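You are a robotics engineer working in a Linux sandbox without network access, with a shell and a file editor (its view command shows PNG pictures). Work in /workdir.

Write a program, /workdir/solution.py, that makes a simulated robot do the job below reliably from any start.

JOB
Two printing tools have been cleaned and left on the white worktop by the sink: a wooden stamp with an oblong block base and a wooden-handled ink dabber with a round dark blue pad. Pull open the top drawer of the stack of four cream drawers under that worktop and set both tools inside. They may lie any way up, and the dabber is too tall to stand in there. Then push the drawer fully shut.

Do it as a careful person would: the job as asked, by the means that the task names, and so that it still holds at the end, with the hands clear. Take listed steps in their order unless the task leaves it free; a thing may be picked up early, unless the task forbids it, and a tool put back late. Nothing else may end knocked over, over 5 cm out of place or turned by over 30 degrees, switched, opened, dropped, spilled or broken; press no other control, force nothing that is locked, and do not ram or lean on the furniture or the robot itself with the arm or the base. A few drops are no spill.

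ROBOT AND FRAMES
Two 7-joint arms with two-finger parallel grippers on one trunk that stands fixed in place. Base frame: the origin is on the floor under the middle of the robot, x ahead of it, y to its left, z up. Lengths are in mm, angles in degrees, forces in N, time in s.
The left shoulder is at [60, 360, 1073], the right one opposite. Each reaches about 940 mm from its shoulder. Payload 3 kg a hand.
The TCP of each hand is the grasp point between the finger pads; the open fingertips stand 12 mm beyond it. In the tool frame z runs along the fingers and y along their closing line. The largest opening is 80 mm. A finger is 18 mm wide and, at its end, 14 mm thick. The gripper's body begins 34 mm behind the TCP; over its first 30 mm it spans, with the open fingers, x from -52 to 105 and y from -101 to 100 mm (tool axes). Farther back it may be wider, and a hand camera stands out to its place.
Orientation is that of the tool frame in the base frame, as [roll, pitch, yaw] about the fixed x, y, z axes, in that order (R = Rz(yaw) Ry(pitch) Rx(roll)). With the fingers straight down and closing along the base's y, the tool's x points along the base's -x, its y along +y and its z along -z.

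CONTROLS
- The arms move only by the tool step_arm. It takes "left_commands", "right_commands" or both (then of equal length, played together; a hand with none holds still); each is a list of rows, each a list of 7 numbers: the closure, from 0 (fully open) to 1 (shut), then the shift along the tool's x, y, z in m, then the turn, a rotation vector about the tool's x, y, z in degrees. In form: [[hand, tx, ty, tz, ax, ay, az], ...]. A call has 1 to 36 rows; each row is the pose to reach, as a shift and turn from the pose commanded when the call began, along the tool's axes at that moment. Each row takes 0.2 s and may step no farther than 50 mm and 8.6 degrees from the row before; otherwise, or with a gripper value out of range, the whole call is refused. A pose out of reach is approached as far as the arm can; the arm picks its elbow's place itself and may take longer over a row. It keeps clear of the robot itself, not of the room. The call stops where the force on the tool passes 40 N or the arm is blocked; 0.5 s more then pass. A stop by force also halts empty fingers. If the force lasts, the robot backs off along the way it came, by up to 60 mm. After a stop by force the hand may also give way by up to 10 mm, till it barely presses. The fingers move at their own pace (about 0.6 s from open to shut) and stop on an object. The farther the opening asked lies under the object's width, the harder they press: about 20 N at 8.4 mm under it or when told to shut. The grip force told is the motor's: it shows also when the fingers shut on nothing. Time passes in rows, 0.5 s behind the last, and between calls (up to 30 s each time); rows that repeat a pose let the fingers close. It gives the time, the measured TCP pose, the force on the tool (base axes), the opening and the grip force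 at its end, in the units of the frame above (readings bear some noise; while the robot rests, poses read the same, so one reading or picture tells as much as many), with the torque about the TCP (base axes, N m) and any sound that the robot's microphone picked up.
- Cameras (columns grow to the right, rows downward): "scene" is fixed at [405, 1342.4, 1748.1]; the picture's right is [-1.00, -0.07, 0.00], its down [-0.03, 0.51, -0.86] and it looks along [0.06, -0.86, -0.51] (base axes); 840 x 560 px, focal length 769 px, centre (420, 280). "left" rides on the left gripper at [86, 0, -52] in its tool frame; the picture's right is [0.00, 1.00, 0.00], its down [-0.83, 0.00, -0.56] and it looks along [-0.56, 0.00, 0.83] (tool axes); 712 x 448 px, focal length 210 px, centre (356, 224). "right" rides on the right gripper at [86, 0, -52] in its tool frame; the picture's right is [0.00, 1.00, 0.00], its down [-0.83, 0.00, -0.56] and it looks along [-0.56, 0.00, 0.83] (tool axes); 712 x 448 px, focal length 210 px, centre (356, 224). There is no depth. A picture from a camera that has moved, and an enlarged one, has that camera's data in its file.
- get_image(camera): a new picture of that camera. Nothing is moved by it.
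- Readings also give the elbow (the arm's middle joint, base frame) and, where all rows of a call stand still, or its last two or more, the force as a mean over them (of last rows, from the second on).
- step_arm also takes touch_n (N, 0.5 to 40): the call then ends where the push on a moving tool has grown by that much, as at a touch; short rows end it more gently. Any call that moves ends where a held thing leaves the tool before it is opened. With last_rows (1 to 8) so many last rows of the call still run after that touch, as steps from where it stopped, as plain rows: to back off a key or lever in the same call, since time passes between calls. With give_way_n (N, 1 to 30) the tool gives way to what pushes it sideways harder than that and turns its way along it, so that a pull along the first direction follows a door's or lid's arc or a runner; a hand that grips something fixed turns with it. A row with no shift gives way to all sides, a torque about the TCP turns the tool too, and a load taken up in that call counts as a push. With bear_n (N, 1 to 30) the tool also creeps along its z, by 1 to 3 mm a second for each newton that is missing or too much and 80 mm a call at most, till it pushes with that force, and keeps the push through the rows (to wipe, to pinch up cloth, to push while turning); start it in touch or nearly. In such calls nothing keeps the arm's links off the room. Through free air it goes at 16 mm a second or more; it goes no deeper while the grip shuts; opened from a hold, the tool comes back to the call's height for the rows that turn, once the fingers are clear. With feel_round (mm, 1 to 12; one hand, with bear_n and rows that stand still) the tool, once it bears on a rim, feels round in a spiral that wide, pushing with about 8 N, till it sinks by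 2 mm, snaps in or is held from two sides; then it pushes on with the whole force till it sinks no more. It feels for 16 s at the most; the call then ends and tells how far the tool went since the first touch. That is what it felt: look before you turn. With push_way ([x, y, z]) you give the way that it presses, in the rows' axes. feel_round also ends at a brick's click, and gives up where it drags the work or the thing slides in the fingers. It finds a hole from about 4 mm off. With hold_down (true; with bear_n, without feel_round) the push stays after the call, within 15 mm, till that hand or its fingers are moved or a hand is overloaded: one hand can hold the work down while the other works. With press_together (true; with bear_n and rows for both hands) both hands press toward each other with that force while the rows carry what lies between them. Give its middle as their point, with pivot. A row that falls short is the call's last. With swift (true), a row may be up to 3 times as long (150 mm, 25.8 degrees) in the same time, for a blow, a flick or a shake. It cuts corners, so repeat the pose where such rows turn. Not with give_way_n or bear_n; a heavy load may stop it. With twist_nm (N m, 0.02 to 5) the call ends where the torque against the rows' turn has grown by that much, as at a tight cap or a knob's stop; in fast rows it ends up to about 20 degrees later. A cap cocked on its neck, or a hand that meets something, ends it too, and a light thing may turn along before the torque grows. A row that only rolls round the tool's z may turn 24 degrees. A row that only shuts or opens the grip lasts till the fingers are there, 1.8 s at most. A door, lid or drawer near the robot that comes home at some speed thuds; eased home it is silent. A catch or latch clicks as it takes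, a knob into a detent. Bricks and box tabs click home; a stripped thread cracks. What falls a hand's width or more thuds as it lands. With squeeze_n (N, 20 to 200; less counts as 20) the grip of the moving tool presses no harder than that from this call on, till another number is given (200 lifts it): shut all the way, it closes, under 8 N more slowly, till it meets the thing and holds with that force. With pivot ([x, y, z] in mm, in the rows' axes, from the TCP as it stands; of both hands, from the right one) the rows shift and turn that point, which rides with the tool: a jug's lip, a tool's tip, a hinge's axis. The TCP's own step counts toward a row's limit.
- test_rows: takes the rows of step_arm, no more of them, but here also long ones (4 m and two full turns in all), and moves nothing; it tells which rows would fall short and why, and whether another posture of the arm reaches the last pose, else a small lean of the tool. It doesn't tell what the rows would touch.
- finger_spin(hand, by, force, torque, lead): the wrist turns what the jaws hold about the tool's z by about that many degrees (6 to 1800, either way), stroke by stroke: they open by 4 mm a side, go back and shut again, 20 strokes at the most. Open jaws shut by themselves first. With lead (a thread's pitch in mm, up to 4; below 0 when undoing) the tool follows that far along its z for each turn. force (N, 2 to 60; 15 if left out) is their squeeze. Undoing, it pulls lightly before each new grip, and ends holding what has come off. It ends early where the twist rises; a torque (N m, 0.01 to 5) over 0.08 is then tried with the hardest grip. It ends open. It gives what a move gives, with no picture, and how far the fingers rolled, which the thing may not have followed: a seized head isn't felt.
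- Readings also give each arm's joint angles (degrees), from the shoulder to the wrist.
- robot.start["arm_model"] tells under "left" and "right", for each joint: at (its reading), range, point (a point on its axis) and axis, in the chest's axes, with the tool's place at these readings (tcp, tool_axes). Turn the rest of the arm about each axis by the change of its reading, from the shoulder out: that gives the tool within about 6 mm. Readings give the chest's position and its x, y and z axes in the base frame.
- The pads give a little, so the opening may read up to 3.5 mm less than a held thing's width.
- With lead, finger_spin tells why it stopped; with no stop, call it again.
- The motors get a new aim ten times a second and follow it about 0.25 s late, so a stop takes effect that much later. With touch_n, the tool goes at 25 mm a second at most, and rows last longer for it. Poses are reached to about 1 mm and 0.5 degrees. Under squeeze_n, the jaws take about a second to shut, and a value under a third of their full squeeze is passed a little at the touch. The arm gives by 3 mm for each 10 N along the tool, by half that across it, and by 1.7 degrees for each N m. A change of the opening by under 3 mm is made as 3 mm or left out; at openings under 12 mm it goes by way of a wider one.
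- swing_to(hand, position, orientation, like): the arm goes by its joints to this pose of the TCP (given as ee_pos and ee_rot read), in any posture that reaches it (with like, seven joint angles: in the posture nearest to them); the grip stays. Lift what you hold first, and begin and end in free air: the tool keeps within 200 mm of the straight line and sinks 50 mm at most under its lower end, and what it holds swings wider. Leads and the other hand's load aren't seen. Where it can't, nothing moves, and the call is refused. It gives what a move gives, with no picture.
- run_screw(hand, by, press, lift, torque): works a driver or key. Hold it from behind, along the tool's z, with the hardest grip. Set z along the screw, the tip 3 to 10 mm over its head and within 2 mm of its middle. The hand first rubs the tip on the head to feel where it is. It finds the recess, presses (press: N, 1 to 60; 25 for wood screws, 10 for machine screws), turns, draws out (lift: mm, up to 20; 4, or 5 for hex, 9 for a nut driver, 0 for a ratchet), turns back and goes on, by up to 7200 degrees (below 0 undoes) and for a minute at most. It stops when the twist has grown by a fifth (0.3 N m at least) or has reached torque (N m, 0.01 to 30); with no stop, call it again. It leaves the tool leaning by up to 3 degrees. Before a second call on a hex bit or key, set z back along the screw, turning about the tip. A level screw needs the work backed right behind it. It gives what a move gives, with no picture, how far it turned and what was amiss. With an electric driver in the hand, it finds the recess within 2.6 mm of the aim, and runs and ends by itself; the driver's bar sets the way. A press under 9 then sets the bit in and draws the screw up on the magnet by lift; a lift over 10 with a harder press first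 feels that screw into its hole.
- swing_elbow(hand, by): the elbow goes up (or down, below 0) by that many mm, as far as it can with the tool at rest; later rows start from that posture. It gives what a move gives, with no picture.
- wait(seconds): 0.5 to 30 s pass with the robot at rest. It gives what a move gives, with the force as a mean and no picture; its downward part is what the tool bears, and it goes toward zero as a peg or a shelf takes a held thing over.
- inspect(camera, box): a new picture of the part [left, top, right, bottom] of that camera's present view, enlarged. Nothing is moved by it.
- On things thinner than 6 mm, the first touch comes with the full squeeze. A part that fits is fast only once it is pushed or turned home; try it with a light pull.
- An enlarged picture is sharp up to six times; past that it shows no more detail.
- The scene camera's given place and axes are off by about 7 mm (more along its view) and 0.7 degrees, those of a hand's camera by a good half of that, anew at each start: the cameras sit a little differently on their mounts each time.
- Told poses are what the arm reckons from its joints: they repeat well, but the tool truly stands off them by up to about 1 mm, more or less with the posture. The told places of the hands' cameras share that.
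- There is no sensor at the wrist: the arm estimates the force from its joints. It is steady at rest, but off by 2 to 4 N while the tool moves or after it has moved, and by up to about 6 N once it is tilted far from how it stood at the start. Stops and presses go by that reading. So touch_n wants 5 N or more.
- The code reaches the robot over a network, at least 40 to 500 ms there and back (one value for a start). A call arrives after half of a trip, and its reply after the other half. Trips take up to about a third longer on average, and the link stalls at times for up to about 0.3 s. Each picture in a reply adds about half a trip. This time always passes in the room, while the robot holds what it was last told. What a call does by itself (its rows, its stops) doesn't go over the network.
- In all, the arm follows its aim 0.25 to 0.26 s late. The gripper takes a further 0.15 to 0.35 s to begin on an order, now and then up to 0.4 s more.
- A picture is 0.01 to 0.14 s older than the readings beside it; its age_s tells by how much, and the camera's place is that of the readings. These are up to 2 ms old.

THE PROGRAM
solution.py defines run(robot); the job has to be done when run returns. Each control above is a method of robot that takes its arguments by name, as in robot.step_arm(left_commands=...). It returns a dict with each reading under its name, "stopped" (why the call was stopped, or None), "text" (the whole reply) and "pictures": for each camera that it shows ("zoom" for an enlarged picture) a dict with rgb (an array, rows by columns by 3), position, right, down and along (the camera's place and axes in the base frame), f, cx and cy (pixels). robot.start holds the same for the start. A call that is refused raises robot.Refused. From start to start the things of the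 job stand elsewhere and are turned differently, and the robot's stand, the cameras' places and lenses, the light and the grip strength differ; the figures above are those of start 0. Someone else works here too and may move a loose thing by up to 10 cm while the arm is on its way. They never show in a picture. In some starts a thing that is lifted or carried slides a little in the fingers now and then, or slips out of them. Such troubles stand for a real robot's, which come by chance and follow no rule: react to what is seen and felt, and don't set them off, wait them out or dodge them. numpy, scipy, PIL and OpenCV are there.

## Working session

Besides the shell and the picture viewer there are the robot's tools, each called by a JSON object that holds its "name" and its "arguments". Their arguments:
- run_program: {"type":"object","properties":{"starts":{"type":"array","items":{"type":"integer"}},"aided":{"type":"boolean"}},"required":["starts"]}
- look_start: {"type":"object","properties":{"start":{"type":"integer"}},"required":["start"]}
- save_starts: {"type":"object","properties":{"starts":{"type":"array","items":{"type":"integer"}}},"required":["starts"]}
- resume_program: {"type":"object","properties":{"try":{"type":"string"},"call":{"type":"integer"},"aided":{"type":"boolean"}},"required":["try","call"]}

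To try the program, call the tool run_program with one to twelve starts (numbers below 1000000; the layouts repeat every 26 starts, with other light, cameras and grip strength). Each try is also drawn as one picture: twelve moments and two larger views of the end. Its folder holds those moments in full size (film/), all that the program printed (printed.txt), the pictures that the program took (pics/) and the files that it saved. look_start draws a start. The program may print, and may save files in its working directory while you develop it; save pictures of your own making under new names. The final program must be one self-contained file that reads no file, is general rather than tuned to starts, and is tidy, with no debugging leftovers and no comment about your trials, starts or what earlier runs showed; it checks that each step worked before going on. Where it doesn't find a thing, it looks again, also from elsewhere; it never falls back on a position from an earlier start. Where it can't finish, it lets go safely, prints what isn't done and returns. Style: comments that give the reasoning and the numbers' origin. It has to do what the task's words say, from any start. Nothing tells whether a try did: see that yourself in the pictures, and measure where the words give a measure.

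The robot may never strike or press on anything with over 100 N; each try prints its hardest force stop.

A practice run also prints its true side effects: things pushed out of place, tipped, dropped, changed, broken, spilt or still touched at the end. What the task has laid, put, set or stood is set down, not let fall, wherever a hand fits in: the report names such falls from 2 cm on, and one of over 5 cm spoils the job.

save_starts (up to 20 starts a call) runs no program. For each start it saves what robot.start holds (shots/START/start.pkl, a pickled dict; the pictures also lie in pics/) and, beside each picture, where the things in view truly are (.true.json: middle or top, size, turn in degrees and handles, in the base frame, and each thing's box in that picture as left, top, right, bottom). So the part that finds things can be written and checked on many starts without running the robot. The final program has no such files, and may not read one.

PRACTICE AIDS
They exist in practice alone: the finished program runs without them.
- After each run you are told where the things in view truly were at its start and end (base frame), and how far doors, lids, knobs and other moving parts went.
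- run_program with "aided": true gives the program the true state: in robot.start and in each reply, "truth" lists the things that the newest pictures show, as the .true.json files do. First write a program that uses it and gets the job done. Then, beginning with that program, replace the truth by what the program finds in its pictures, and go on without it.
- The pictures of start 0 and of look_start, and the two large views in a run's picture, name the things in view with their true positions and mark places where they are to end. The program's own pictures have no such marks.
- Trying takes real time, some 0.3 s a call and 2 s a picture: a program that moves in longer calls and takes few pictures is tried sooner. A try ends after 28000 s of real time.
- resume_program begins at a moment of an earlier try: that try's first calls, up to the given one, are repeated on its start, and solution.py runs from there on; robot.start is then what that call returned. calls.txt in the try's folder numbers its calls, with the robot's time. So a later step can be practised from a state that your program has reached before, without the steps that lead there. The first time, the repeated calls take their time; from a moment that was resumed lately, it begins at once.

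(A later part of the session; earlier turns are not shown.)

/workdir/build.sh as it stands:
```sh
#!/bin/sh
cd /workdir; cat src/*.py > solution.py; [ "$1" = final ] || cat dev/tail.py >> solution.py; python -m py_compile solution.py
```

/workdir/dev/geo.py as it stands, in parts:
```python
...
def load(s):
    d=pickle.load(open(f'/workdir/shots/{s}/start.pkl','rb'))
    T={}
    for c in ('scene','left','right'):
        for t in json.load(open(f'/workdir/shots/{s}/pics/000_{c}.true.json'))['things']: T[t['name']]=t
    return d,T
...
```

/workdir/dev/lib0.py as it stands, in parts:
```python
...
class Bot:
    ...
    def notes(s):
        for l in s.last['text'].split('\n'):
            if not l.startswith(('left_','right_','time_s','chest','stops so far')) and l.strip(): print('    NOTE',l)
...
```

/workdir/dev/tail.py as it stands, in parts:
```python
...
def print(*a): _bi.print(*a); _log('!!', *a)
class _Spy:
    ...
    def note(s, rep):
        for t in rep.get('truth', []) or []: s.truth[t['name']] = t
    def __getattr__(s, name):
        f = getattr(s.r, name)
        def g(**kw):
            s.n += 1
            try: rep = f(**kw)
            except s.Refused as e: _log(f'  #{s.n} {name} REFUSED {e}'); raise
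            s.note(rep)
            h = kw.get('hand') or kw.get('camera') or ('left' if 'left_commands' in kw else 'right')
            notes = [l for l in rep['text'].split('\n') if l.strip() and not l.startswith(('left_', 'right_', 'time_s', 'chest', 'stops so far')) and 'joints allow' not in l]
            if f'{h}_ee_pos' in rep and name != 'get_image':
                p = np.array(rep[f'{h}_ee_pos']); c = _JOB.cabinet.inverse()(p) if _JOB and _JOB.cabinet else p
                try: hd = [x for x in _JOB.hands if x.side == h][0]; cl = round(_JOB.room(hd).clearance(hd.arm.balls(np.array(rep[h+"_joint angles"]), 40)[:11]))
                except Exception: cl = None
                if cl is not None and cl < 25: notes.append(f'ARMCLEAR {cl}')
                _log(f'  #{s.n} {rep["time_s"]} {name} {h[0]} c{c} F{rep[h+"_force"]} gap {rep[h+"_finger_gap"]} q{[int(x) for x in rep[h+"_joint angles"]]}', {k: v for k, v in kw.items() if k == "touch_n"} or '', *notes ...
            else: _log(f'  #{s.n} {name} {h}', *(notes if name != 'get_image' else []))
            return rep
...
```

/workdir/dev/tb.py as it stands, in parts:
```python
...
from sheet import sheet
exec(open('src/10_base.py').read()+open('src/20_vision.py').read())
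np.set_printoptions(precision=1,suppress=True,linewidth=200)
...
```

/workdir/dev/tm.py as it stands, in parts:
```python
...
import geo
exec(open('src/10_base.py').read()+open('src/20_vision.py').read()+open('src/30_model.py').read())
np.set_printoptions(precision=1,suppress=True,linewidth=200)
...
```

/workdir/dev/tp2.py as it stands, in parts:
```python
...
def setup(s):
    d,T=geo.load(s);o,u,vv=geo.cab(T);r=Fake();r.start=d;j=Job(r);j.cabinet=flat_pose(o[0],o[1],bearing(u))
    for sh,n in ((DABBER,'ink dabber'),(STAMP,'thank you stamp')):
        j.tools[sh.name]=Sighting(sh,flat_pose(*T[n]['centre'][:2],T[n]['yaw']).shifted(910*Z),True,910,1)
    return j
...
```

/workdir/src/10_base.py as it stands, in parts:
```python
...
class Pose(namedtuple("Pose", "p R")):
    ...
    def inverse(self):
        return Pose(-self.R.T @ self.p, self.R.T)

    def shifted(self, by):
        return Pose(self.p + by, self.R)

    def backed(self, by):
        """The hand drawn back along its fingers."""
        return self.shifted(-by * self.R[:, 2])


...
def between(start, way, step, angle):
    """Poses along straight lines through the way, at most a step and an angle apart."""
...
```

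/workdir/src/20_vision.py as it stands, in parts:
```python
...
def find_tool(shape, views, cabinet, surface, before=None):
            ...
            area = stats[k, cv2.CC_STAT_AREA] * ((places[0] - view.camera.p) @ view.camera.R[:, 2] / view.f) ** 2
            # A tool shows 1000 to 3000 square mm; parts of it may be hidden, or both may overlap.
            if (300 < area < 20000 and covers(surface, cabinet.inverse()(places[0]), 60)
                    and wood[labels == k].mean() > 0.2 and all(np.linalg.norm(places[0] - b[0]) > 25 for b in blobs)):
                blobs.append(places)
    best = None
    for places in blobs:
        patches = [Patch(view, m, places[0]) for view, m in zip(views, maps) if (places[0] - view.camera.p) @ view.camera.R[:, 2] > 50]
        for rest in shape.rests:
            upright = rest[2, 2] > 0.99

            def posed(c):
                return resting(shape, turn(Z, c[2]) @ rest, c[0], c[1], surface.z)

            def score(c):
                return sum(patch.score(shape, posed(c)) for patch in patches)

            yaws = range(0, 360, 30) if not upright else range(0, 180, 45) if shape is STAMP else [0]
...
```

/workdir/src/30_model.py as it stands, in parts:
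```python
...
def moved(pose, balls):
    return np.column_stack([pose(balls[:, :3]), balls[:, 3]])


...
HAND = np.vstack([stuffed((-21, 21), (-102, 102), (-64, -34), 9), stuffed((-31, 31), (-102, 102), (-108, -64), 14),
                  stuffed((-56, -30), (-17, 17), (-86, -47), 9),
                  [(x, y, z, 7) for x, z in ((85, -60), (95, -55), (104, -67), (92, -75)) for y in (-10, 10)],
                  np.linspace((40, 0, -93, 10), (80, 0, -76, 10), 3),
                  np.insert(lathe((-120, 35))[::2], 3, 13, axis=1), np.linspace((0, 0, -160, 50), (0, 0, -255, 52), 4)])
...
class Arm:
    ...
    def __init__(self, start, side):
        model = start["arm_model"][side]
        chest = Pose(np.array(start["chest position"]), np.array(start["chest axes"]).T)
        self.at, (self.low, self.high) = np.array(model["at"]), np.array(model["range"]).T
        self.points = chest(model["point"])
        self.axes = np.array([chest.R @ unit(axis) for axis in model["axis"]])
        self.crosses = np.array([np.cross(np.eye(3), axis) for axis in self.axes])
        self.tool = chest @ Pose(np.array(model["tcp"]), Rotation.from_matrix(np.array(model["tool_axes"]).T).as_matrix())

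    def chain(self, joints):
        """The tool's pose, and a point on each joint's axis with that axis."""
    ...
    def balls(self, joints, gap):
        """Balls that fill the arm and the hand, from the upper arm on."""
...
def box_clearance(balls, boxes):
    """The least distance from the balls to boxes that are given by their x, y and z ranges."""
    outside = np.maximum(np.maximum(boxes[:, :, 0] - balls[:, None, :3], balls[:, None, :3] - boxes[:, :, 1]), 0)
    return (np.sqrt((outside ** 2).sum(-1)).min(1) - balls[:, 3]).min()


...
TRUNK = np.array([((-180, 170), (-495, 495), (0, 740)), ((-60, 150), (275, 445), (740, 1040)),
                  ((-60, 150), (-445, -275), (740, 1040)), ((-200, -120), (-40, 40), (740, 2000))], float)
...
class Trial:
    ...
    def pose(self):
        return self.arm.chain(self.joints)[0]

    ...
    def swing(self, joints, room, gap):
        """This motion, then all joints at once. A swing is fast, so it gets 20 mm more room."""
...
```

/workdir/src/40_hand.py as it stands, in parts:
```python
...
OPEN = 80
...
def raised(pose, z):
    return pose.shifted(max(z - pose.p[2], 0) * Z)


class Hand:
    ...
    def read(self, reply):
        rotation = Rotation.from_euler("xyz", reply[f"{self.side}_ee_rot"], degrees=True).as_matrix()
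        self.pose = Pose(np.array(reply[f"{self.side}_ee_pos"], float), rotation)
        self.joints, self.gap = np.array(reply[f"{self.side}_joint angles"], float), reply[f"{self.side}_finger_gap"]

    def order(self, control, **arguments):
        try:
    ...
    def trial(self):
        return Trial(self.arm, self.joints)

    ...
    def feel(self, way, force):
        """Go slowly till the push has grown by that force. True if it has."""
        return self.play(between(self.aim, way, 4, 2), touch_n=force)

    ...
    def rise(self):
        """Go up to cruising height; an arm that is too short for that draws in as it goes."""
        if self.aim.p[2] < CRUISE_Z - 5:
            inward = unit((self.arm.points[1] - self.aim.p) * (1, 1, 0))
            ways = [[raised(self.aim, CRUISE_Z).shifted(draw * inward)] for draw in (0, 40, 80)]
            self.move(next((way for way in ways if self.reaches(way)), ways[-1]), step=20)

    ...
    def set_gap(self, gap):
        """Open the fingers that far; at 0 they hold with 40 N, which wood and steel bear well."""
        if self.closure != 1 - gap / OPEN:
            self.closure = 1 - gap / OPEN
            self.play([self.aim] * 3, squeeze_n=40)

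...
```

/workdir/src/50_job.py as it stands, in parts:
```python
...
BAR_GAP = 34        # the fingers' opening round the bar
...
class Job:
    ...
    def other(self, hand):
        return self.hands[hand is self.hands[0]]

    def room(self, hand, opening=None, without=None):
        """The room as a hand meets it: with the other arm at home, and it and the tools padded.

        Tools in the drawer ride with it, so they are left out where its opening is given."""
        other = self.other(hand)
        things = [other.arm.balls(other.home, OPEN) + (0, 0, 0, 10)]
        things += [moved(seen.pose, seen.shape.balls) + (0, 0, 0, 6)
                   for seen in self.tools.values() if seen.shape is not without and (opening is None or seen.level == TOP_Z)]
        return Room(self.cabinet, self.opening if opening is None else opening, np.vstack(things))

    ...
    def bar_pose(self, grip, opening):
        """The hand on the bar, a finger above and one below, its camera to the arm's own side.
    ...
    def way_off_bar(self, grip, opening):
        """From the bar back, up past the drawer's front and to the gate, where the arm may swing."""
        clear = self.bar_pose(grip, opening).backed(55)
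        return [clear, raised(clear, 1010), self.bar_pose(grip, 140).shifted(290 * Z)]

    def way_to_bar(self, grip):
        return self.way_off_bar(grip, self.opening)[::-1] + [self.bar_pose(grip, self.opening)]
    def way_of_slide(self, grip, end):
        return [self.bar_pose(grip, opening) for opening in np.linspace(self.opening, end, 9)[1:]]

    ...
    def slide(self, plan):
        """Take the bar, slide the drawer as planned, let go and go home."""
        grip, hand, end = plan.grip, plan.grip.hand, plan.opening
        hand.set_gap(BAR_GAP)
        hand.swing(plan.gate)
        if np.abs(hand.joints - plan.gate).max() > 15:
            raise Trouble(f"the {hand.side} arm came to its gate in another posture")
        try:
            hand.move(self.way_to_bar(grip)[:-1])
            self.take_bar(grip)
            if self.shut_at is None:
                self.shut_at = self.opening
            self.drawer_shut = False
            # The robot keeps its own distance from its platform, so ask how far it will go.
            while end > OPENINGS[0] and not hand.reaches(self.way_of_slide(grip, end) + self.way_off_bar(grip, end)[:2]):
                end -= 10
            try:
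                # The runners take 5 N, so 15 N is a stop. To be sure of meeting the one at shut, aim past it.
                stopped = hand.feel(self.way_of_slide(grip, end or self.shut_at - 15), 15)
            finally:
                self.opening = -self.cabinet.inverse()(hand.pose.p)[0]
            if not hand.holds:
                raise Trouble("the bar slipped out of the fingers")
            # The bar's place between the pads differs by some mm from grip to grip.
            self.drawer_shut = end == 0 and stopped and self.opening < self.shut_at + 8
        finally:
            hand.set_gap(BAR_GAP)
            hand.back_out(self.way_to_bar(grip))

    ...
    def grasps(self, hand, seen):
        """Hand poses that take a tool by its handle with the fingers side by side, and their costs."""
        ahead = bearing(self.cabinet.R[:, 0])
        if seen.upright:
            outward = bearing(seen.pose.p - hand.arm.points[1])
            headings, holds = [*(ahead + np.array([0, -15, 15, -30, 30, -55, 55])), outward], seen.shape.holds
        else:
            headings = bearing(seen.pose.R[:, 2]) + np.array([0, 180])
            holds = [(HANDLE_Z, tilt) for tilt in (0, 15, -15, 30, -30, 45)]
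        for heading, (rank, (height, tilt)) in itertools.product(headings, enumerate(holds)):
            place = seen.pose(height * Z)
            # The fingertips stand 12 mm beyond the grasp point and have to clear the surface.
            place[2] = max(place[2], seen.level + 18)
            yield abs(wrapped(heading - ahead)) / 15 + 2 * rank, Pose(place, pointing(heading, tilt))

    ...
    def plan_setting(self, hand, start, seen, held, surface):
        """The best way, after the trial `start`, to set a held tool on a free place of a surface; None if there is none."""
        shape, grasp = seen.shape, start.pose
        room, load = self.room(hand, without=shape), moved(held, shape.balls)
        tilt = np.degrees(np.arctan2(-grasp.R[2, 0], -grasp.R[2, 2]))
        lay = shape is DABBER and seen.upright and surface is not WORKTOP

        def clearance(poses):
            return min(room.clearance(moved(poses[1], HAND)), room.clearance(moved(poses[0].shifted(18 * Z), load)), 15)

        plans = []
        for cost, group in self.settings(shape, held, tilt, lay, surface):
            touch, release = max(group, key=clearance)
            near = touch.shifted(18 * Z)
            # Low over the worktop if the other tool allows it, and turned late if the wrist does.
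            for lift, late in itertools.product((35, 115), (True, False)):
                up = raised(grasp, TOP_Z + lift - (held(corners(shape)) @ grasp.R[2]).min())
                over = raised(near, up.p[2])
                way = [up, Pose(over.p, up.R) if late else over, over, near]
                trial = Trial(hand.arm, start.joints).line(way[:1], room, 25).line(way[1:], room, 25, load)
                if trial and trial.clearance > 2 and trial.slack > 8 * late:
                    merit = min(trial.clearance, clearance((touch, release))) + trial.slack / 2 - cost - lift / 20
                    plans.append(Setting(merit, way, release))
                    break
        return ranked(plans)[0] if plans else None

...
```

View /workdir/runs/012_start13/film.png

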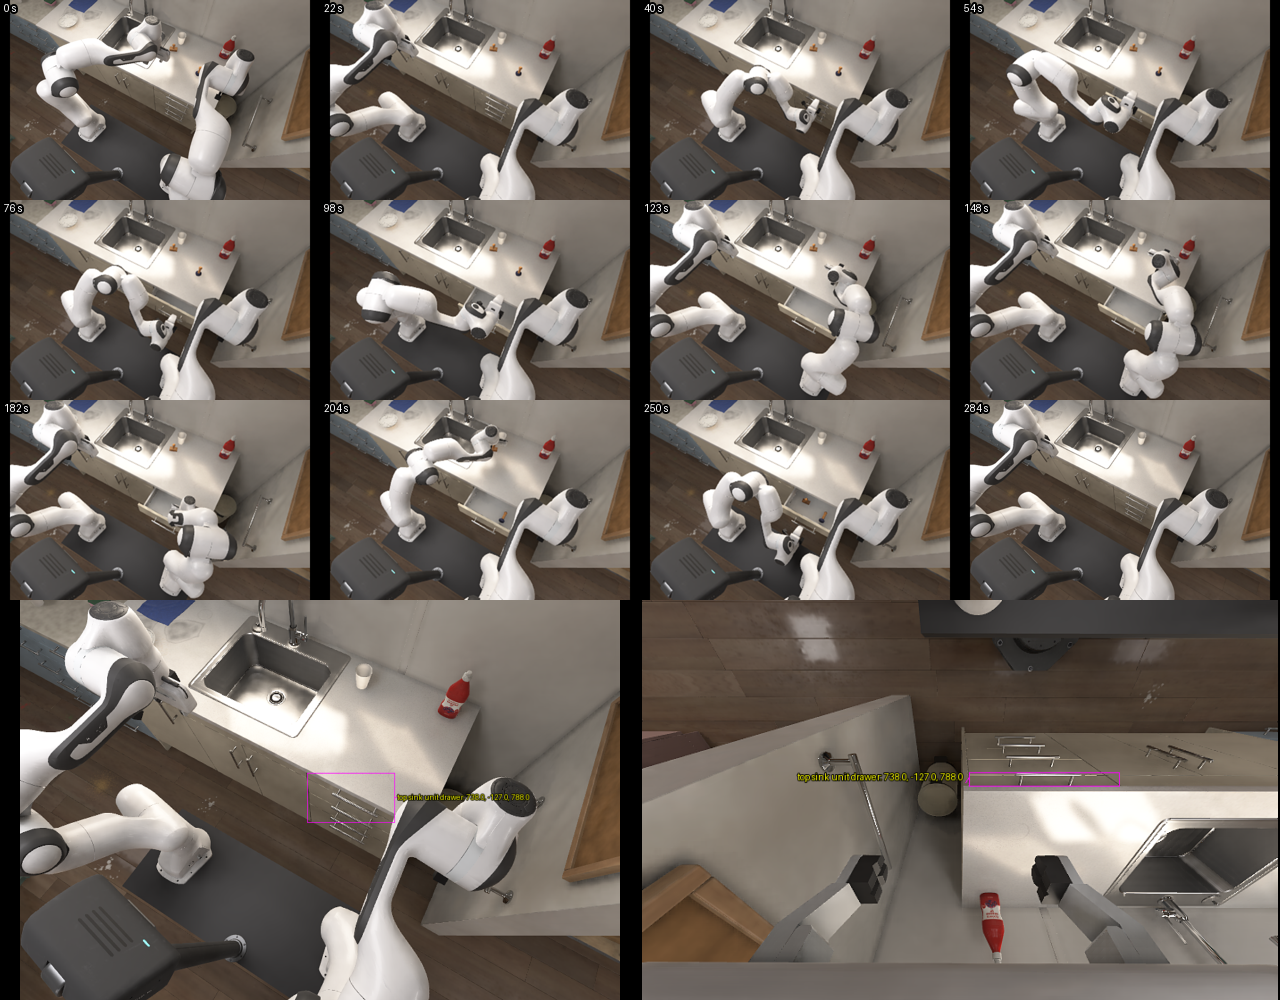

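```bash
cd /workdir && cat > /tmp/a.py <<'EOF'
exec(open('dev/tp2.py').read().split("if __name__")[0])
j=setup(11);L,R=j.hands
for ql,qr in (([17,28,71,122,-90,86,40],[0,-48,-5,129,-3,99,-3]),([19,40,69,125,-90,81,47],[-5,-48,-1,129,-1,99,-6]),([0,27,77,112,-85,74,20],[0,-48,-5,129,-3,99,-3]),([25,50,57,120,-101,79,51],[-5,-48,-1,129,-1,99,-6]),([32,44,56,129,-99,91,62],[-5,-48,-1,129,-1,99,-6])):
    B=L.arm.balls(np.array(ql,float),34);O=R.arm.balls(np.array(qr,float),80)
    d=cdist(B[:,:3],O[:,:3])-B[:,3:]-O[:,3];i,k=np.unravel_index(d.argmin(),d.shape)
    sh=R.arm.points[1];ds=np.linalg.norm(B[:,:3]-sh,axis=1)-B[:,3]
    ax=np.c_[np.full(30,60),np.full(30,-360),np.linspace(740,1073,30)];da=cdist(B[:,:3],ax)-B[:,3:];ia,ka=np.unravel_index(da.argmin(),da.shape)
    print('other',round(d.min()),i,k,'| shoulder pt',round(ds.min()),ds.argmin(),B[ds.argmin()],'| axis',round(da.min()),ia,ax[ka],'| trunk',round(box_clearance(B,TRUNK)), 'wrist',L.arm.chain(np.array(ql,float))[1][4:])
EOF
python /tmp/a.py; grep -h -o "row [0-9]*: the arm would [a-z ]*" runs/*/log.txt runs/*/printed.txt | sed 's/row [0-9]*: //' | sort | uniq -c
```

```text
other 118 165 0 | shoulder pt 140 165 [  73. -180. 1138.   52.] | axis 140 165 [  60. -360. 1073.] | trunk 60 wrist [[ 141. -112. 1165.]
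 [ 141. -112. 1165.]
 [ 209. -178. 1063.]]
other 131 165 0 | shoulder pt 142 165 [  61. -166. 1082.   52.] | axis 142 165 [  60. -360. 1073.] | trunk 58 wrist [[ 140. -106. 1096.]
 [ 140. -106. 1096.]
 [ 173. -166.  975.]]
other 119 164 82 | shoulder pt 243 165 [ 210. -180. 1252.   52.] | axis 243 165 [  60. -360. 1073.] | trunk 127 wrist [[ 267.  -97. 1247.]
 [ 267.  -97. 1247.]
 [ 334. -180. 1158.]]
other 197 165 0 | shoulder pt 155 165 [  97. -173.  991.   52.] | axis 138 165 [  60. -360.  993.] | trunk 34 wrist [[ 179. -118. 1008.]
 [ 179. -118. 1008.]
 [ 210. -174.  885.]]
other 204 10 0 | shoulder pt 179 10 [ 113. -131. 1024.   60.] | axis 175 10 [  60. -360. 1027.] | trunk 25 wrist [[  99.  -87. 1004.]
 [  99.  -87. 1004.]
 [ 153. -127.  883.]]
     24 the arm would meet the other arm
      2 the arm would meet the robot
```

```bash
cd /workdir && python - <<'EOF'
p='src/50_job.py';s=open(p).read()
s=s.replace('''        things = [other.arm.balls(other.home, OPEN) + (0, 0, 0, 10)]
''','''        # The robot won't take one arm nearer than some 60 mm to the other, whose shoulder counts too.
        things = [np.vstack([other.arm.balls(other.home, OPEN), (*other.arm.shoulder, 85)]) + (0, 0, 0, 62)]
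''')
s=s.replace("hand.arm.points[1]","hand.arm.shoulder")
s=s.replace('''        """From the bar back, up past the drawer's front and to the gate, where the arm may swing."""
        clear = self.bar_pose(grip, opening).backed(55)
        return [clear, raised(clear, 1010), self.bar_pose(grip, 140).shifted(290 * Z)]''','''        """From the bar back, up past the drawer's front and to the gate, where the arm may swing.

        On the way up it leans to the arm's own side, away from the other arm's shoulder."""
        clear, aside = self.bar_pose(grip, opening).backed(55), grip.hand.sign * self.cabinet.R[:, 1]
        return [clear, raised(clear, 1000).shifted(100 * aside), self.bar_pose(grip, 140).shifted(290 * Z + 60 * aside)]''')
s=s.replace('''            return min(room.clearance(moved(poses[1], HAND)), room.clearance(moved(poses[0].shifted(18 * Z), load)), 15)
''','''            near = poses[0].shifted(18 * Z)
            hands = np.vstack([moved(pose, HAND) for pose in between(near, poses[1:], 15, 10)])
            return min(room.clearance(hands), room.clearance(moved(near, load)), 15)
''')
s=s.replace('''            near = touch.shifted(18 * Z)
            # Low over''','''            near, spare = touch.shifted(18 * Z), clearance((touch, release))
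            if spare < 3:
                continue
            # Low over''').replace("min(trial.clearance, clearance((touch, release)))","min(trial.clearance, spare)")
open(p,'w').write(s)
p='src/40_hand.py';s=open(p).read()
s=s.replace("self.arm.points[1]","self.arm.shoulder");open(p,'w').write(s)
p='src/30_model.py';s=open(p).read()
s=s.replace('''        self.axes = np.array([chest''','''        self.shoulder = self.points[1]
        self.axes = np.array([chest''');open(p,'w').write(s)
p='src/20_vision.py';s=open(p).read()
s=s.replace('''        for rest in shape.rests:
''','''        for rest in shape.rests if patches else ():
''');open(p,'w').write(s)
EOF
./build.sh; export NOT=1 OMP_NUM_THREADS=1 OPENBLAS_NUM_THREADS=1; (python dev/tp2.py 0 1 2 4 5 6 7 > /tmp/a.txt 2>&1 & python dev/tp2.py 9 11 17 21 25 > /tmp/b.txt 2>&1; wait); cat /tmp/a.txt /tmp/b.txt | sed 's/\. / /g; s/\.\]/]/g; s/  */ /g'
```

```text
0 homes [330 400] [ 290 -340] 70 right (0, 0, 44) [ 8 -13 47 135 -60 38 11] 300 m17 4.3s
 shut 9 right (0, 0, 44) [-37 37 109 133 -92 79 21] 0 m14 2.0s
1 homes [330 400] [ 330 -400] 73 right (-40, 0, 30) [ 5 -8 47 132 -79 40 23] 300 m22 5.4s
 shut 12 right (-40, 0, 30) [ 37 -5 17 132 -82 44 24] 0 m17 2.7s
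2 homes [330 400] [ 330 -400] 67 left (-40, 0, 44) [ 9 -14 46 136 -59 37 11] 300 m16 5.8s
 shut 7 left (-40, 0, 44) [-39 38 110 134 -92 79 21] 0 m13 1.9s
4 homes [330 400] [ 330 -280] 22 right (-40, 0, 44) [ 50 -15 14 140 -64 48 17] 300 m15 3.8s
 shut 3 right (-40, 0, 44) [ 36 -16 26 140 -61 45 15] 0 m12 1.4s
5 homes [330 400] [ 330 -400] 39 left (-40, 0, 44) [ 16 -20 45 140 -53 39 11] 300 m16 4.3s
 shut 9 left (-40, 0, 44) [-34 44 114 137 -92 89 24] 0 m13 2.0s
6 homes [330 400] [ 330 -340] 8 right (-40, 0, 44) [ 51 -23 9 148 -65 45 15] 300 m10 4.7s
 shut 2 right (-40, 0, 44) [ 41 -24 18 148 -61 42 13] 0 m7 1.4s
7 homes [330 400] [ 330 -400] 31 left (-40, 0, 44) [ 14 -22 37 144 -58 31 8] 300 m13 5.6s
 shut 1 left (-40, 0, 44) [ 37 -18 16 143 -66 38 13] 0 m8 1.4s
9 homes [330 400] [ 330 -400] 53 left (0, 0, 44) [ 15 -18 47 139 -54 40 12] 300 m17 3.6s
 shut 10 left (0, 0, 44) [-32 44 112 136 -92 89 25] 0 m14 1.8s
11 homes [330 400] [ 330 -400] 56 left (40, 0, 44) [ 7 -11 51 133 -60 40 12] 300 m16 3.7s
 shut 7 left (0, -10, 44) [-32 31 102 129 -94 64 23] 0 m13 1.6s
17 homes [330 400] [ 330 -400] 96 left (0, 0, 30) [ 43 -3 12 130 -81 45 24] 300 m23 5.1s
 shut 17 left (0, 0, 30) [ 36 -3 19 130 -81 45 24] 0 m18 3.2s
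21 homes [330 400] [ 330 -400] 68 left (-40, 0, 30) [ 6 -15 41 139 -79 33 23] 300 m19 6.3s
 shut 5 left (-40, 0, 30) [ 38 -11 11 139 -84 40 24] 0 m12 2.1s
25 homes [330 400] [ 330 -400] 96 left (0, 0, 30) [ 40 -15 11 141 -60 75 33] 300 m21 4.1s
 shut 24 left (0, 0, 30) [-52 40 116 138 -82 111 43] 0 m18 2.7s
```

```bash
cd /workdir && python - <<'EOF'
p='src/50_job.py';s=open(p).read()
s=s.replace('''        On the way up it leans to the arm's own side, away from the other arm's shoulder."""
        clear, aside = self.bar_pose(grip, opening).backed(55), grip.hand.sign * self.cabinet.R[:, 1]
        return [clear, raised(clear, 1000).shifted(100 * aside), self.bar_pose(grip, 140).shifted(290 * Z + 60 * aside)]''','''        A hand that is across the robot's middle rises toward it, away from the other shoulder."""
        clear, sign = self.bar_pose(grip, opening).backed(55), grip.hand.sign
        aside = sign * np.clip(-sign * clear.p[1], 0, 130) * self.cabinet.R[:, 1]
        return [clear, raised(clear, 1000).shifted(aside), self.bar_pose(grip, 140).shifted(290 * Z + aside / 2)]''')
a=s.index('            try:\n                # The runners take 5 N');b=s.index('        finally:\n            hand.set_gap(BAR_GAP)')
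s=s[:a]+'''            try:
                # The runners take 5 N and the catch up to 15 N, so more is a stop. To be sure of
                # meeting the one at shut, aim past it.
                stopped = hand.feel(self.way_of_slide(grip, end or self.shut_at - 10), 25 if end else 15)
            finally:
                self.opening = max(-self.cabinet.inverse()(hand.pose.p)[0], self.shut_at)
                # The bar's place between the pads differs by some mm from grip to grip.
                home = end == 0 and self.opening < self.shut_at + 8
                self.drawer_shut = home and hand.heard_click
            self.drawer_shut = self.drawer_shut or (home and stopped and hand.holds)
'''+s[b:]
open(p,'w').write(s)
p='src/40_hand.py';s=open(p).read()
s=s.replace('''reply[f"{self.side}_finger_gap"]
''','''reply[f"{self.side}_finger_gap"]
        self.heard_click = "heard: click" in reply["text"]
''');open(p,'w').write(s)
EOF
./build.sh; export NOT=1 OMP_NUM_THREADS=1 OPENBLAS_NUM_THREADS=1; (python dev/tp2.py 0 1 2 4 5 6 7 > /tmp/a.txt 2>&1 & python dev/tp2.py 9 11 17 21 25 > /tmp/b.txt 2>&1; wait); cat /tmp/a.txt /tmp/b.txt | sed 's/\. / /g; s/\.\]/]/g; s/  */ /g'; grep -h "heard" runs/01[12]*/log.txt | sed 's/.*heard/heard/' | cut -c1-60 | sort | uniq -c;  python - <<'EOF'
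import pickle
print(pickle.load(open('/workdir/shots/0/start.pkl','rb')).keys())
EOF
```

```text
0 homes [330 400] [ 290 -340] 67 right (0, 0, 44) [ 10 -13 46 135 -60 38 12] 300 m17 4.6s
 shut 9 right (0, 0, 44) [-38 37 109 133 -92 79 21] 0 m14 1.8s
1 homes [330 400] [ 330 -400] 121 right (0, 0, 30) [ 6 -10 45 135 -78 37 23] 300 m22 5.9s
 shut 21 right (0, 0, 30) [ 38 -8 14 135 -82 42 24] 0 m16 3.5s
2 homes [330 400] [ 330 -400] 102 left (0, 0, 44) [ 12 -17 42 139 -59 35 10] 300 m17 6.3s
 shut 11 left (0, 0, 44) [-45 38 114 137 -92 77 21] 0 m13 2.3s
4 homes [330 400] [ 330 -280] 44 right (0, 0, 44) [ 50 -17 12 142 -64 47 16] 300 m15 5.2s
 shut 8 right (0, 0, 44) [ 39 -18 22 143 -61 44 15] 0 m12 1.9s
5 homes [330 400] [ 330 -400] 63 left (0, 0, 44) [ 19 -23 41 144 -53 38 10] 300 m17 5.7s
 shut 14 left (0, 0, 44) [-39 45 117 140 -92 88 24] 0 m14 2.3s
6 homes [330 400] [ 330 -340] 74 right (0, 0, 44) [ 22 -27 36 148 -52 35 8] 300 m17 6.0s
 shut 13 right (-40, 0, 44) [-41 46 118 141 -92 88 24] 0 m13 2.4s
7 homes [330 400] [ 330 -400] 140 left (0, 0, 44) [ 13 -21 38 143 -58 32 8] 300 m17 7.7s
 shut 12 left (-40, 0, 44) [-46 38 115 138 -92 77 20] 0 m12 2.8s
9 homes [330 400] [ 330 -400] 56 left (0, 0, 44) [ 16 -19 46 139 -54 40 12] 300 m17 4.2s
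 shut 10 left (0, 0, 44) [-32 44 113 136 -93 90 24] 0 m14 1.7s
11 homes [330 400] [ 330 -400] 56 left (40, 0, 44) [ 9 -11 48 134 -60 40 12] 300 m16 3.9s
 shut 7 left (0, -10, 44) [-33 32 103 130 -95 65 23] 0 m13 1.5s
17 homes [330 400] [ 330 -400] 103 left (0, 0, 30) [ 5 -6 48 131 -79 42 23] 300 m22 5.8s
 shut 15 left (-40, 0, 30) [-24 28 92 124 -97 72 24] 0 m17 3.1s
21 homes [330 400] [ 330 -400] 177 left (0, 0, 30) [ 6 -14 42 138 -78 34 23] 300 m22 7.5s
 shut 37 left (0, 0, 30) [ 39 -11 11 138 -84 40 24] 0 m16 4.7s
25 homes [330 400] [ 330 -400] 94 left (0, -10, 30) [ -1 -15 46 137 -61 58 32] 300 m21 4.2s
 shut 22 left (0, -10, 30) [-56 37 116 139 -89 99 41] 0 m17 2.5s
      1 heard: click stopped in row 27 (left hand): the force on the
      2 heard: click stopped in row 28 (left hand): the force on the
      3 heard: click stopped in row 7 (left hand): the force on the 
      1 heard: click stopped in row 7 (right hand): the force on the
      1 heard: click stopped in row 8 (left hand): the force on the 
      4 heard: click stopped in row 9 (left hand): the force on the 
      5 heard: click stopped in row 9 (right hand): the force on the
dict_keys(['stopped', 'text', 'time_s', 'left_ee_pos', 'left_ee_rot', 'left_force', 'left_torque', 'left_finger_gap', 'left_gripper_force', 'left_joint angles', 'left_elbow', 'right_ee_pos', 'right_ee_rot', 'right_force', 'right_torque', 'right_finger_gap', 'right_gripper_force', 'right_joint angles', 'right_elbow', 'chest position', 'chest axes', 'pictures', 'arm_model'])
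```

```bash
cd /workdir && python - <<'EOF'
p='dev/tail.py';s=open(p).read()
s=s.replace("""                if cl is not None and cl < 25""","""                for t in rep.get('truth', []) or []:
                    if t['name'] in ('ink dabber', 'thank you stamp') and rep[h + '_finger_gap'] < 60 and np.linalg.norm(p - t['centre']) < 90:
                        notes.insert(0, f"INHAND {Rotation.from_euler('xyz', rep[h + '_ee_rot'], degrees=True).inv().apply(np.array(t['centre']) - p)} tilt {t['tilt']}")
                if cl is not None and cl < 25""")
s=s.replace("if cl is not None and cl < 25","if cl is not None and cl < 5 and 'touch_n' not in kw")
open(p,'w').write(s)
EOF
./build.sh
```

```text
(no output)
```

{"name": "run_program", "arguments": {"starts": [9,11,13,21,24,25,26,28], "aided": true}}

```text
start 9: the program ran to its end; ended at 205 s after 74 calls; force stops 0; side effects: none; picture: runs/013_start9/film.png
truly, at the start (base frame, mm): top sink unit drawer middle [738.0, -127.0, 788.0], slid to 0.0 (shut 0.0, open 455.0); thank you stamp middle [708.0, 11.0, 945.0], turned -153.0 degrees; ink dabber middle [818.0, -290.0, 957.0], turned -48.0 degrees
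truly, at the end (base frame, mm): top sink unit drawer middle [738.0, -127.0, 788.0], slid to 0.0 (shut 0.0, open 455.0); thank you stamp middle [740.0, -42.0, 802.0], turned -152.0 degrees; ink dabber middle [654.0, -214.0, 786.0], turned -98.0 degrees
truly, parts that move: top sink unit drawer slides from 0 (shut) to 455 (open) mm: 0 at the start, 0 to 296.6 on the way, 0 at the end; second sink unit drawer slides from 0 (shut) to 455 (open) mm: 0 at the start, 0 to 0 on the way, 0 at the end; third sink unit drawer slides from 0 (shut) to 455 (open) mm: 0 at the start, 0 to 0 on the way, 0 at the end
Done: both tools are in the drawer and it is shut.

start 11: the program ran to its end; ended at 507 s after 189 calls; force stops 0; side effects: none; picture: runs/013_start11/film.png
truly, at the start (base frame, mm): top sink unit drawer middle [788.0, -177.0, 788.0], slid to 0.0 (shut 0.0, open 455.0); thank you stamp middle [883.0, 39.0, 945.0], turned 1.0 degrees; ink dabber middle [796.0, 11.0, 957.0], turned -126.0 degrees
truly, at the end (base frame, mm): top sink unit drawer middle [788.0, -177.0, 788.0], slid to 0.1 (shut 0.0, open 455.0); thank you stamp middle [728.0, -260.0, 802.0], turned -88.0 degrees; ink dabber middle [700.0, -99.0, 786.0], turned -85.0 degrees
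truly, parts that move: top sink unit drawer slides from 0 (shut) to 455 (open) mm: 0 at the start, 0 to 295.4 on the way, 0.1 at the end; second sink unit drawer slides from 0 (shut) to 455 (open) mm: 0 at the start, 0 to 0 on the way, 0 at the end; third sink unit drawer slides from 0 (shut) to 455 (open) mm: 0 at the start, 0 to 0 on the way, 0 at the end; tap lever turns from 0 (shut) to 40 (open) degrees: -0 at the start, -0 to -0 on the way, -0 at the end; tap spout turns from 0 (shut) to 60 (open) degrees: 0 at the start, 0 to 0 on the way, 0 at the end
Looking again: the left hand stopped early (stopped in row 5 (left hand): the arm was blocked (forearm on something outside); the commanded pose is now the measured one).
Looking again: the left hand stopped early (stopped in row 5 (left hand): the arm was blocked (forearm on something outside); the commanded pose is now the measured one).
Looking again: the left hand stopped early (stopped in row 5 (left hand): the arm was blocked (forearm on something outside); the commanded pose is now the measured one).
Looking again: the left hand stopped early (stopped in row 5 (left hand): the arm was blocked; the commanded pose is now the measured one).
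Looking again: the left hand stopped early (stopped in row 5 (left hand): the arm was blocked; the commanded pose is now the measured one).
Done: both tools are in the drawer and it is shut.

start 13: the program ran to its end; ended at 209 s after 73 calls; force stops 0; side effects: none; picture: runs/013_start13/film.png
truly, at the start (base frame, mm): top sink unit drawer middle [738.0, -127.0, 788.0], slid to 0.0 (shut 0.0, open 455.0); thank you stamp middle [859.0, 104.0, 945.0], turned -70.0 degrees; ink dabber middle [749.0, -170.0, 957.0], turned 57.0 degrees
truly, at the end (base frame, mm): top sink unit drawer middle [738.0, -127.0, 788.0], slid to -0.0 (shut 0.0, open 455.0); thank you stamp middle [754.0, -42.0, 802.0], turned -70.0 degrees; ink dabber middle [662.0, -227.0, 786.0], turned 91.0 degrees
truly, parts that move: top sink unit drawer slides from 0 (shut) to 455 (open) mm: 0 at the start, 0 to 296.2 on the way, -0 at the end; second sink unit drawer slides from 0 (shut) to 455 (open) mm: 0 at the start, 0 to 0 on the way, 0 at the end; third sink unit drawer slides from 0 (shut) to 455 (open) mm: 0 at the start, 0 to 0 on the way, 0 at the end; tap lever turns from 0 (shut) to 40 (open) degrees: -0 at the start, -0 to -0 on the way, -0 at the end; tap spout turns from 0 (shut) to 60 (open) degrees: 0 at the start, 0 to 0 on the way, 0 at the end
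Done: both tools are in the drawer and it is shut.

start 21: the program ran to its end; ended at 208 s after 74 calls; force stops 0; side effects: none; picture: runs/013_start21/film.png
truly, at the start (base frame, mm): top sink unit drawer middle [838.0, -27.0, 788.0], slid to 0.0 (shut 0.0, open 455.0); thank you stamp middle [796.0, 33.0, 945.0], turned 86.0 degrees; ink dabber middle [705.0, -31.0, 957.0], turned -58.0 degrees
truly, at the end (base frame, mm): top sink unit drawer middle [838.0, -27.0, 788.0], slid to 0.1 (shut 0.0, open 455.0); thank you stamp middle [805.0, -109.0, 802.0], turned 86.0 degrees; ink dabber middle [758.0, 74.0, 786.0], turned -91.0 degrees
truly, parts that move: top sink unit drawer slides from 0 (shut) to 455 (open) mm: 0 at the start, 0 to 296.4 on the way, 0.1 at the end; second sink unit drawer slides from 0 (shut) to 455 (open) mm: 0 at the start, 0 to 0 on the way, 0 at the end; third sink unit drawer slides from 0 (shut) to 455 (open) mm: 0 at the start, 0 to 0 on the way, 0 at the end
Done: both tools are in the drawer and it is shut.

start 24: the program ran to its end; ended at 209 s after 73 calls; force stops 0; side effects: none; picture: runs/013_start24/film.png
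truly, at the start (base frame, mm): top sink unit drawer middle [738.0, 23.0, 788.0], slid to 0.0 (shut 0.0, open 455.0); thank you stamp middle [734.0, 90.0, 945.0], turned -152.0 degrees; ink dabber middle [709.0, -112.0, 957.0], turned 68.0 degrees
truly, at the end (base frame, mm): top sink unit drawer middle [738.0, 23.0, 788.0], slid to 0.0 (shut 0.0, open 455.0); thank you stamp middle [737.0, 109.0, 802.0], turned -149.0 degrees; ink dabber middle [654.0, -58.0, 786.0], turned 94.0 degrees
truly, parts that move: top sink unit drawer slides from 0 (shut) to 455 (open) mm: 0 at the start, 0 to 297 on the way, 0 at the end; second sink unit drawer slides from 0 (shut) to 455 (open) mm: 0 at the start, 0 to 0 on the way, 0 at the end; third sink unit drawer slides from 0 (shut) to 455 (open) mm: 0 at the start, 0 to 0 on the way, 0 at the end
Done: both tools are in the drawer and it is shut.

start 25: the program ran to its end; ended at 212 s after 78 calls; force stops 0; side effects: none; picture: runs/013_start25/film.png
truly, at the start (base frame, mm): top sink unit drawer middle [753.0, 362.0, 788.0], slid to 0.0 (shut 0.0, open 455.0); thank you stamp middle [548.0, 289.0, 945.0], turned -64.0 degrees; ink dabber middle [804.0, 95.0, 957.0], turned -144.0 degrees
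truly, at the end (base frame, mm): top sink unit drawer middle [753.0, 362.0, 788.0], slid to 0.0 (shut 0.0, open 455.0); thank you stamp middle [807.0, 289.0, 802.0], turned -94.0 degrees; ink dabber middle [635.0, 363.0, 786.0], turned 107.0 degrees
truly, parts that move: top sink unit drawer slides from 0 (shut) to 455 (open) mm: 0 at the start, 0 to 297.3 on the way, 0 at the end; second sink unit drawer slides from 0 (shut) to 455 (open) mm: 0 at the start, 0 to 0 on the way, 0 at the end; third sink unit drawer slides from 0 (shut) to 455 (open) mm: 0 at the start, 0 to 0 on the way, 0 at the end
Done: both tools are in the drawer and it is shut.

start 26: the program ran to its end; ended at 190 s after 64 calls; force stops 0; side effects: none; picture: runs/013_start26/film.png
truly, at the start (base frame, mm): top sink unit drawer middle [788.0, 123.0, 788.0], slid to 0.0 (shut 0.0, open 455.0); thank you stamp middle [745.0, 106.0, 945.0], turned 147.0 degrees; ink dabber middle [872.0, -42.0, 957.0], turned 164.0 degrees
truly, at the end (base frame, mm): top sink unit drawer middle [788.0, 123.0, 788.0], slid to -0.0 (shut 0.0, open 455.0); thank you stamp middle [773.0, 27.0, 802.0], turned 117.0 degrees; ink dabber middle [944.0, -26.0, 957.0], turned 157.0 degrees
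truly, parts that move: top sink unit drawer slides from 0 (shut) to 455 (open) mm: 0 at the start, 0 to 297 on the way, -0 at the end; second sink unit drawer slides from 0 (shut) to 455 (open) mm: 0 at the start, 0 to 0 on the way, 0 at the end; third sink unit drawer slides from 0 (shut) to 455 (open) mm: 0 at the start, 0 to 0 on the way, 0 at the end
Looking again: the ink dabber is 62 mm from where it was seen.
Giving up: the ink dabber cannot be reached.
Not done: the ink dabber does not lie in the drawer.

start 28: the program ran to its end; ended at 206 s after 73 calls; force stops 0; side effects: none; picture: runs/013_start28/film.png
truly, at the start (base frame, mm): top sink unit drawer middle [788.0, -77.0, 788.0], slid to 0.0 (shut 0.0, open 455.0); thank you stamp middle [684.0, -84.0, 945.0], turned 62.0 degrees; ink dabber middle [773.0, -297.0, 957.0], turned 156.0 degrees
truly, at the end (base frame, mm): top sink unit drawer middle [788.0, -77.0, 788.0], slid to 0.0 (shut 0.0, open 455.0); thank you stamp middle [783.0, 1.0, 802.0], turned 61.0 degrees; ink dabber middle [705.0, -162.0, 786.0], turned 80.0 degrees
truly, parts that move: top sink unit drawer slides from 0 (shut) to 455 (open) mm: 0 at the start, 0 to 296.8 on the way, 0 at the end; second sink unit drawer slides from 0 (shut) to 455 (open) mm: 0 at the start, 0 to 0 on the way, 0 at the end; third sink unit drawer slides from 0 (shut) to 455 (open) mm: 0 at the start, 0 to 0 on the way, 0 at the end
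Done: both tools are in the drawer and it is shut.
```

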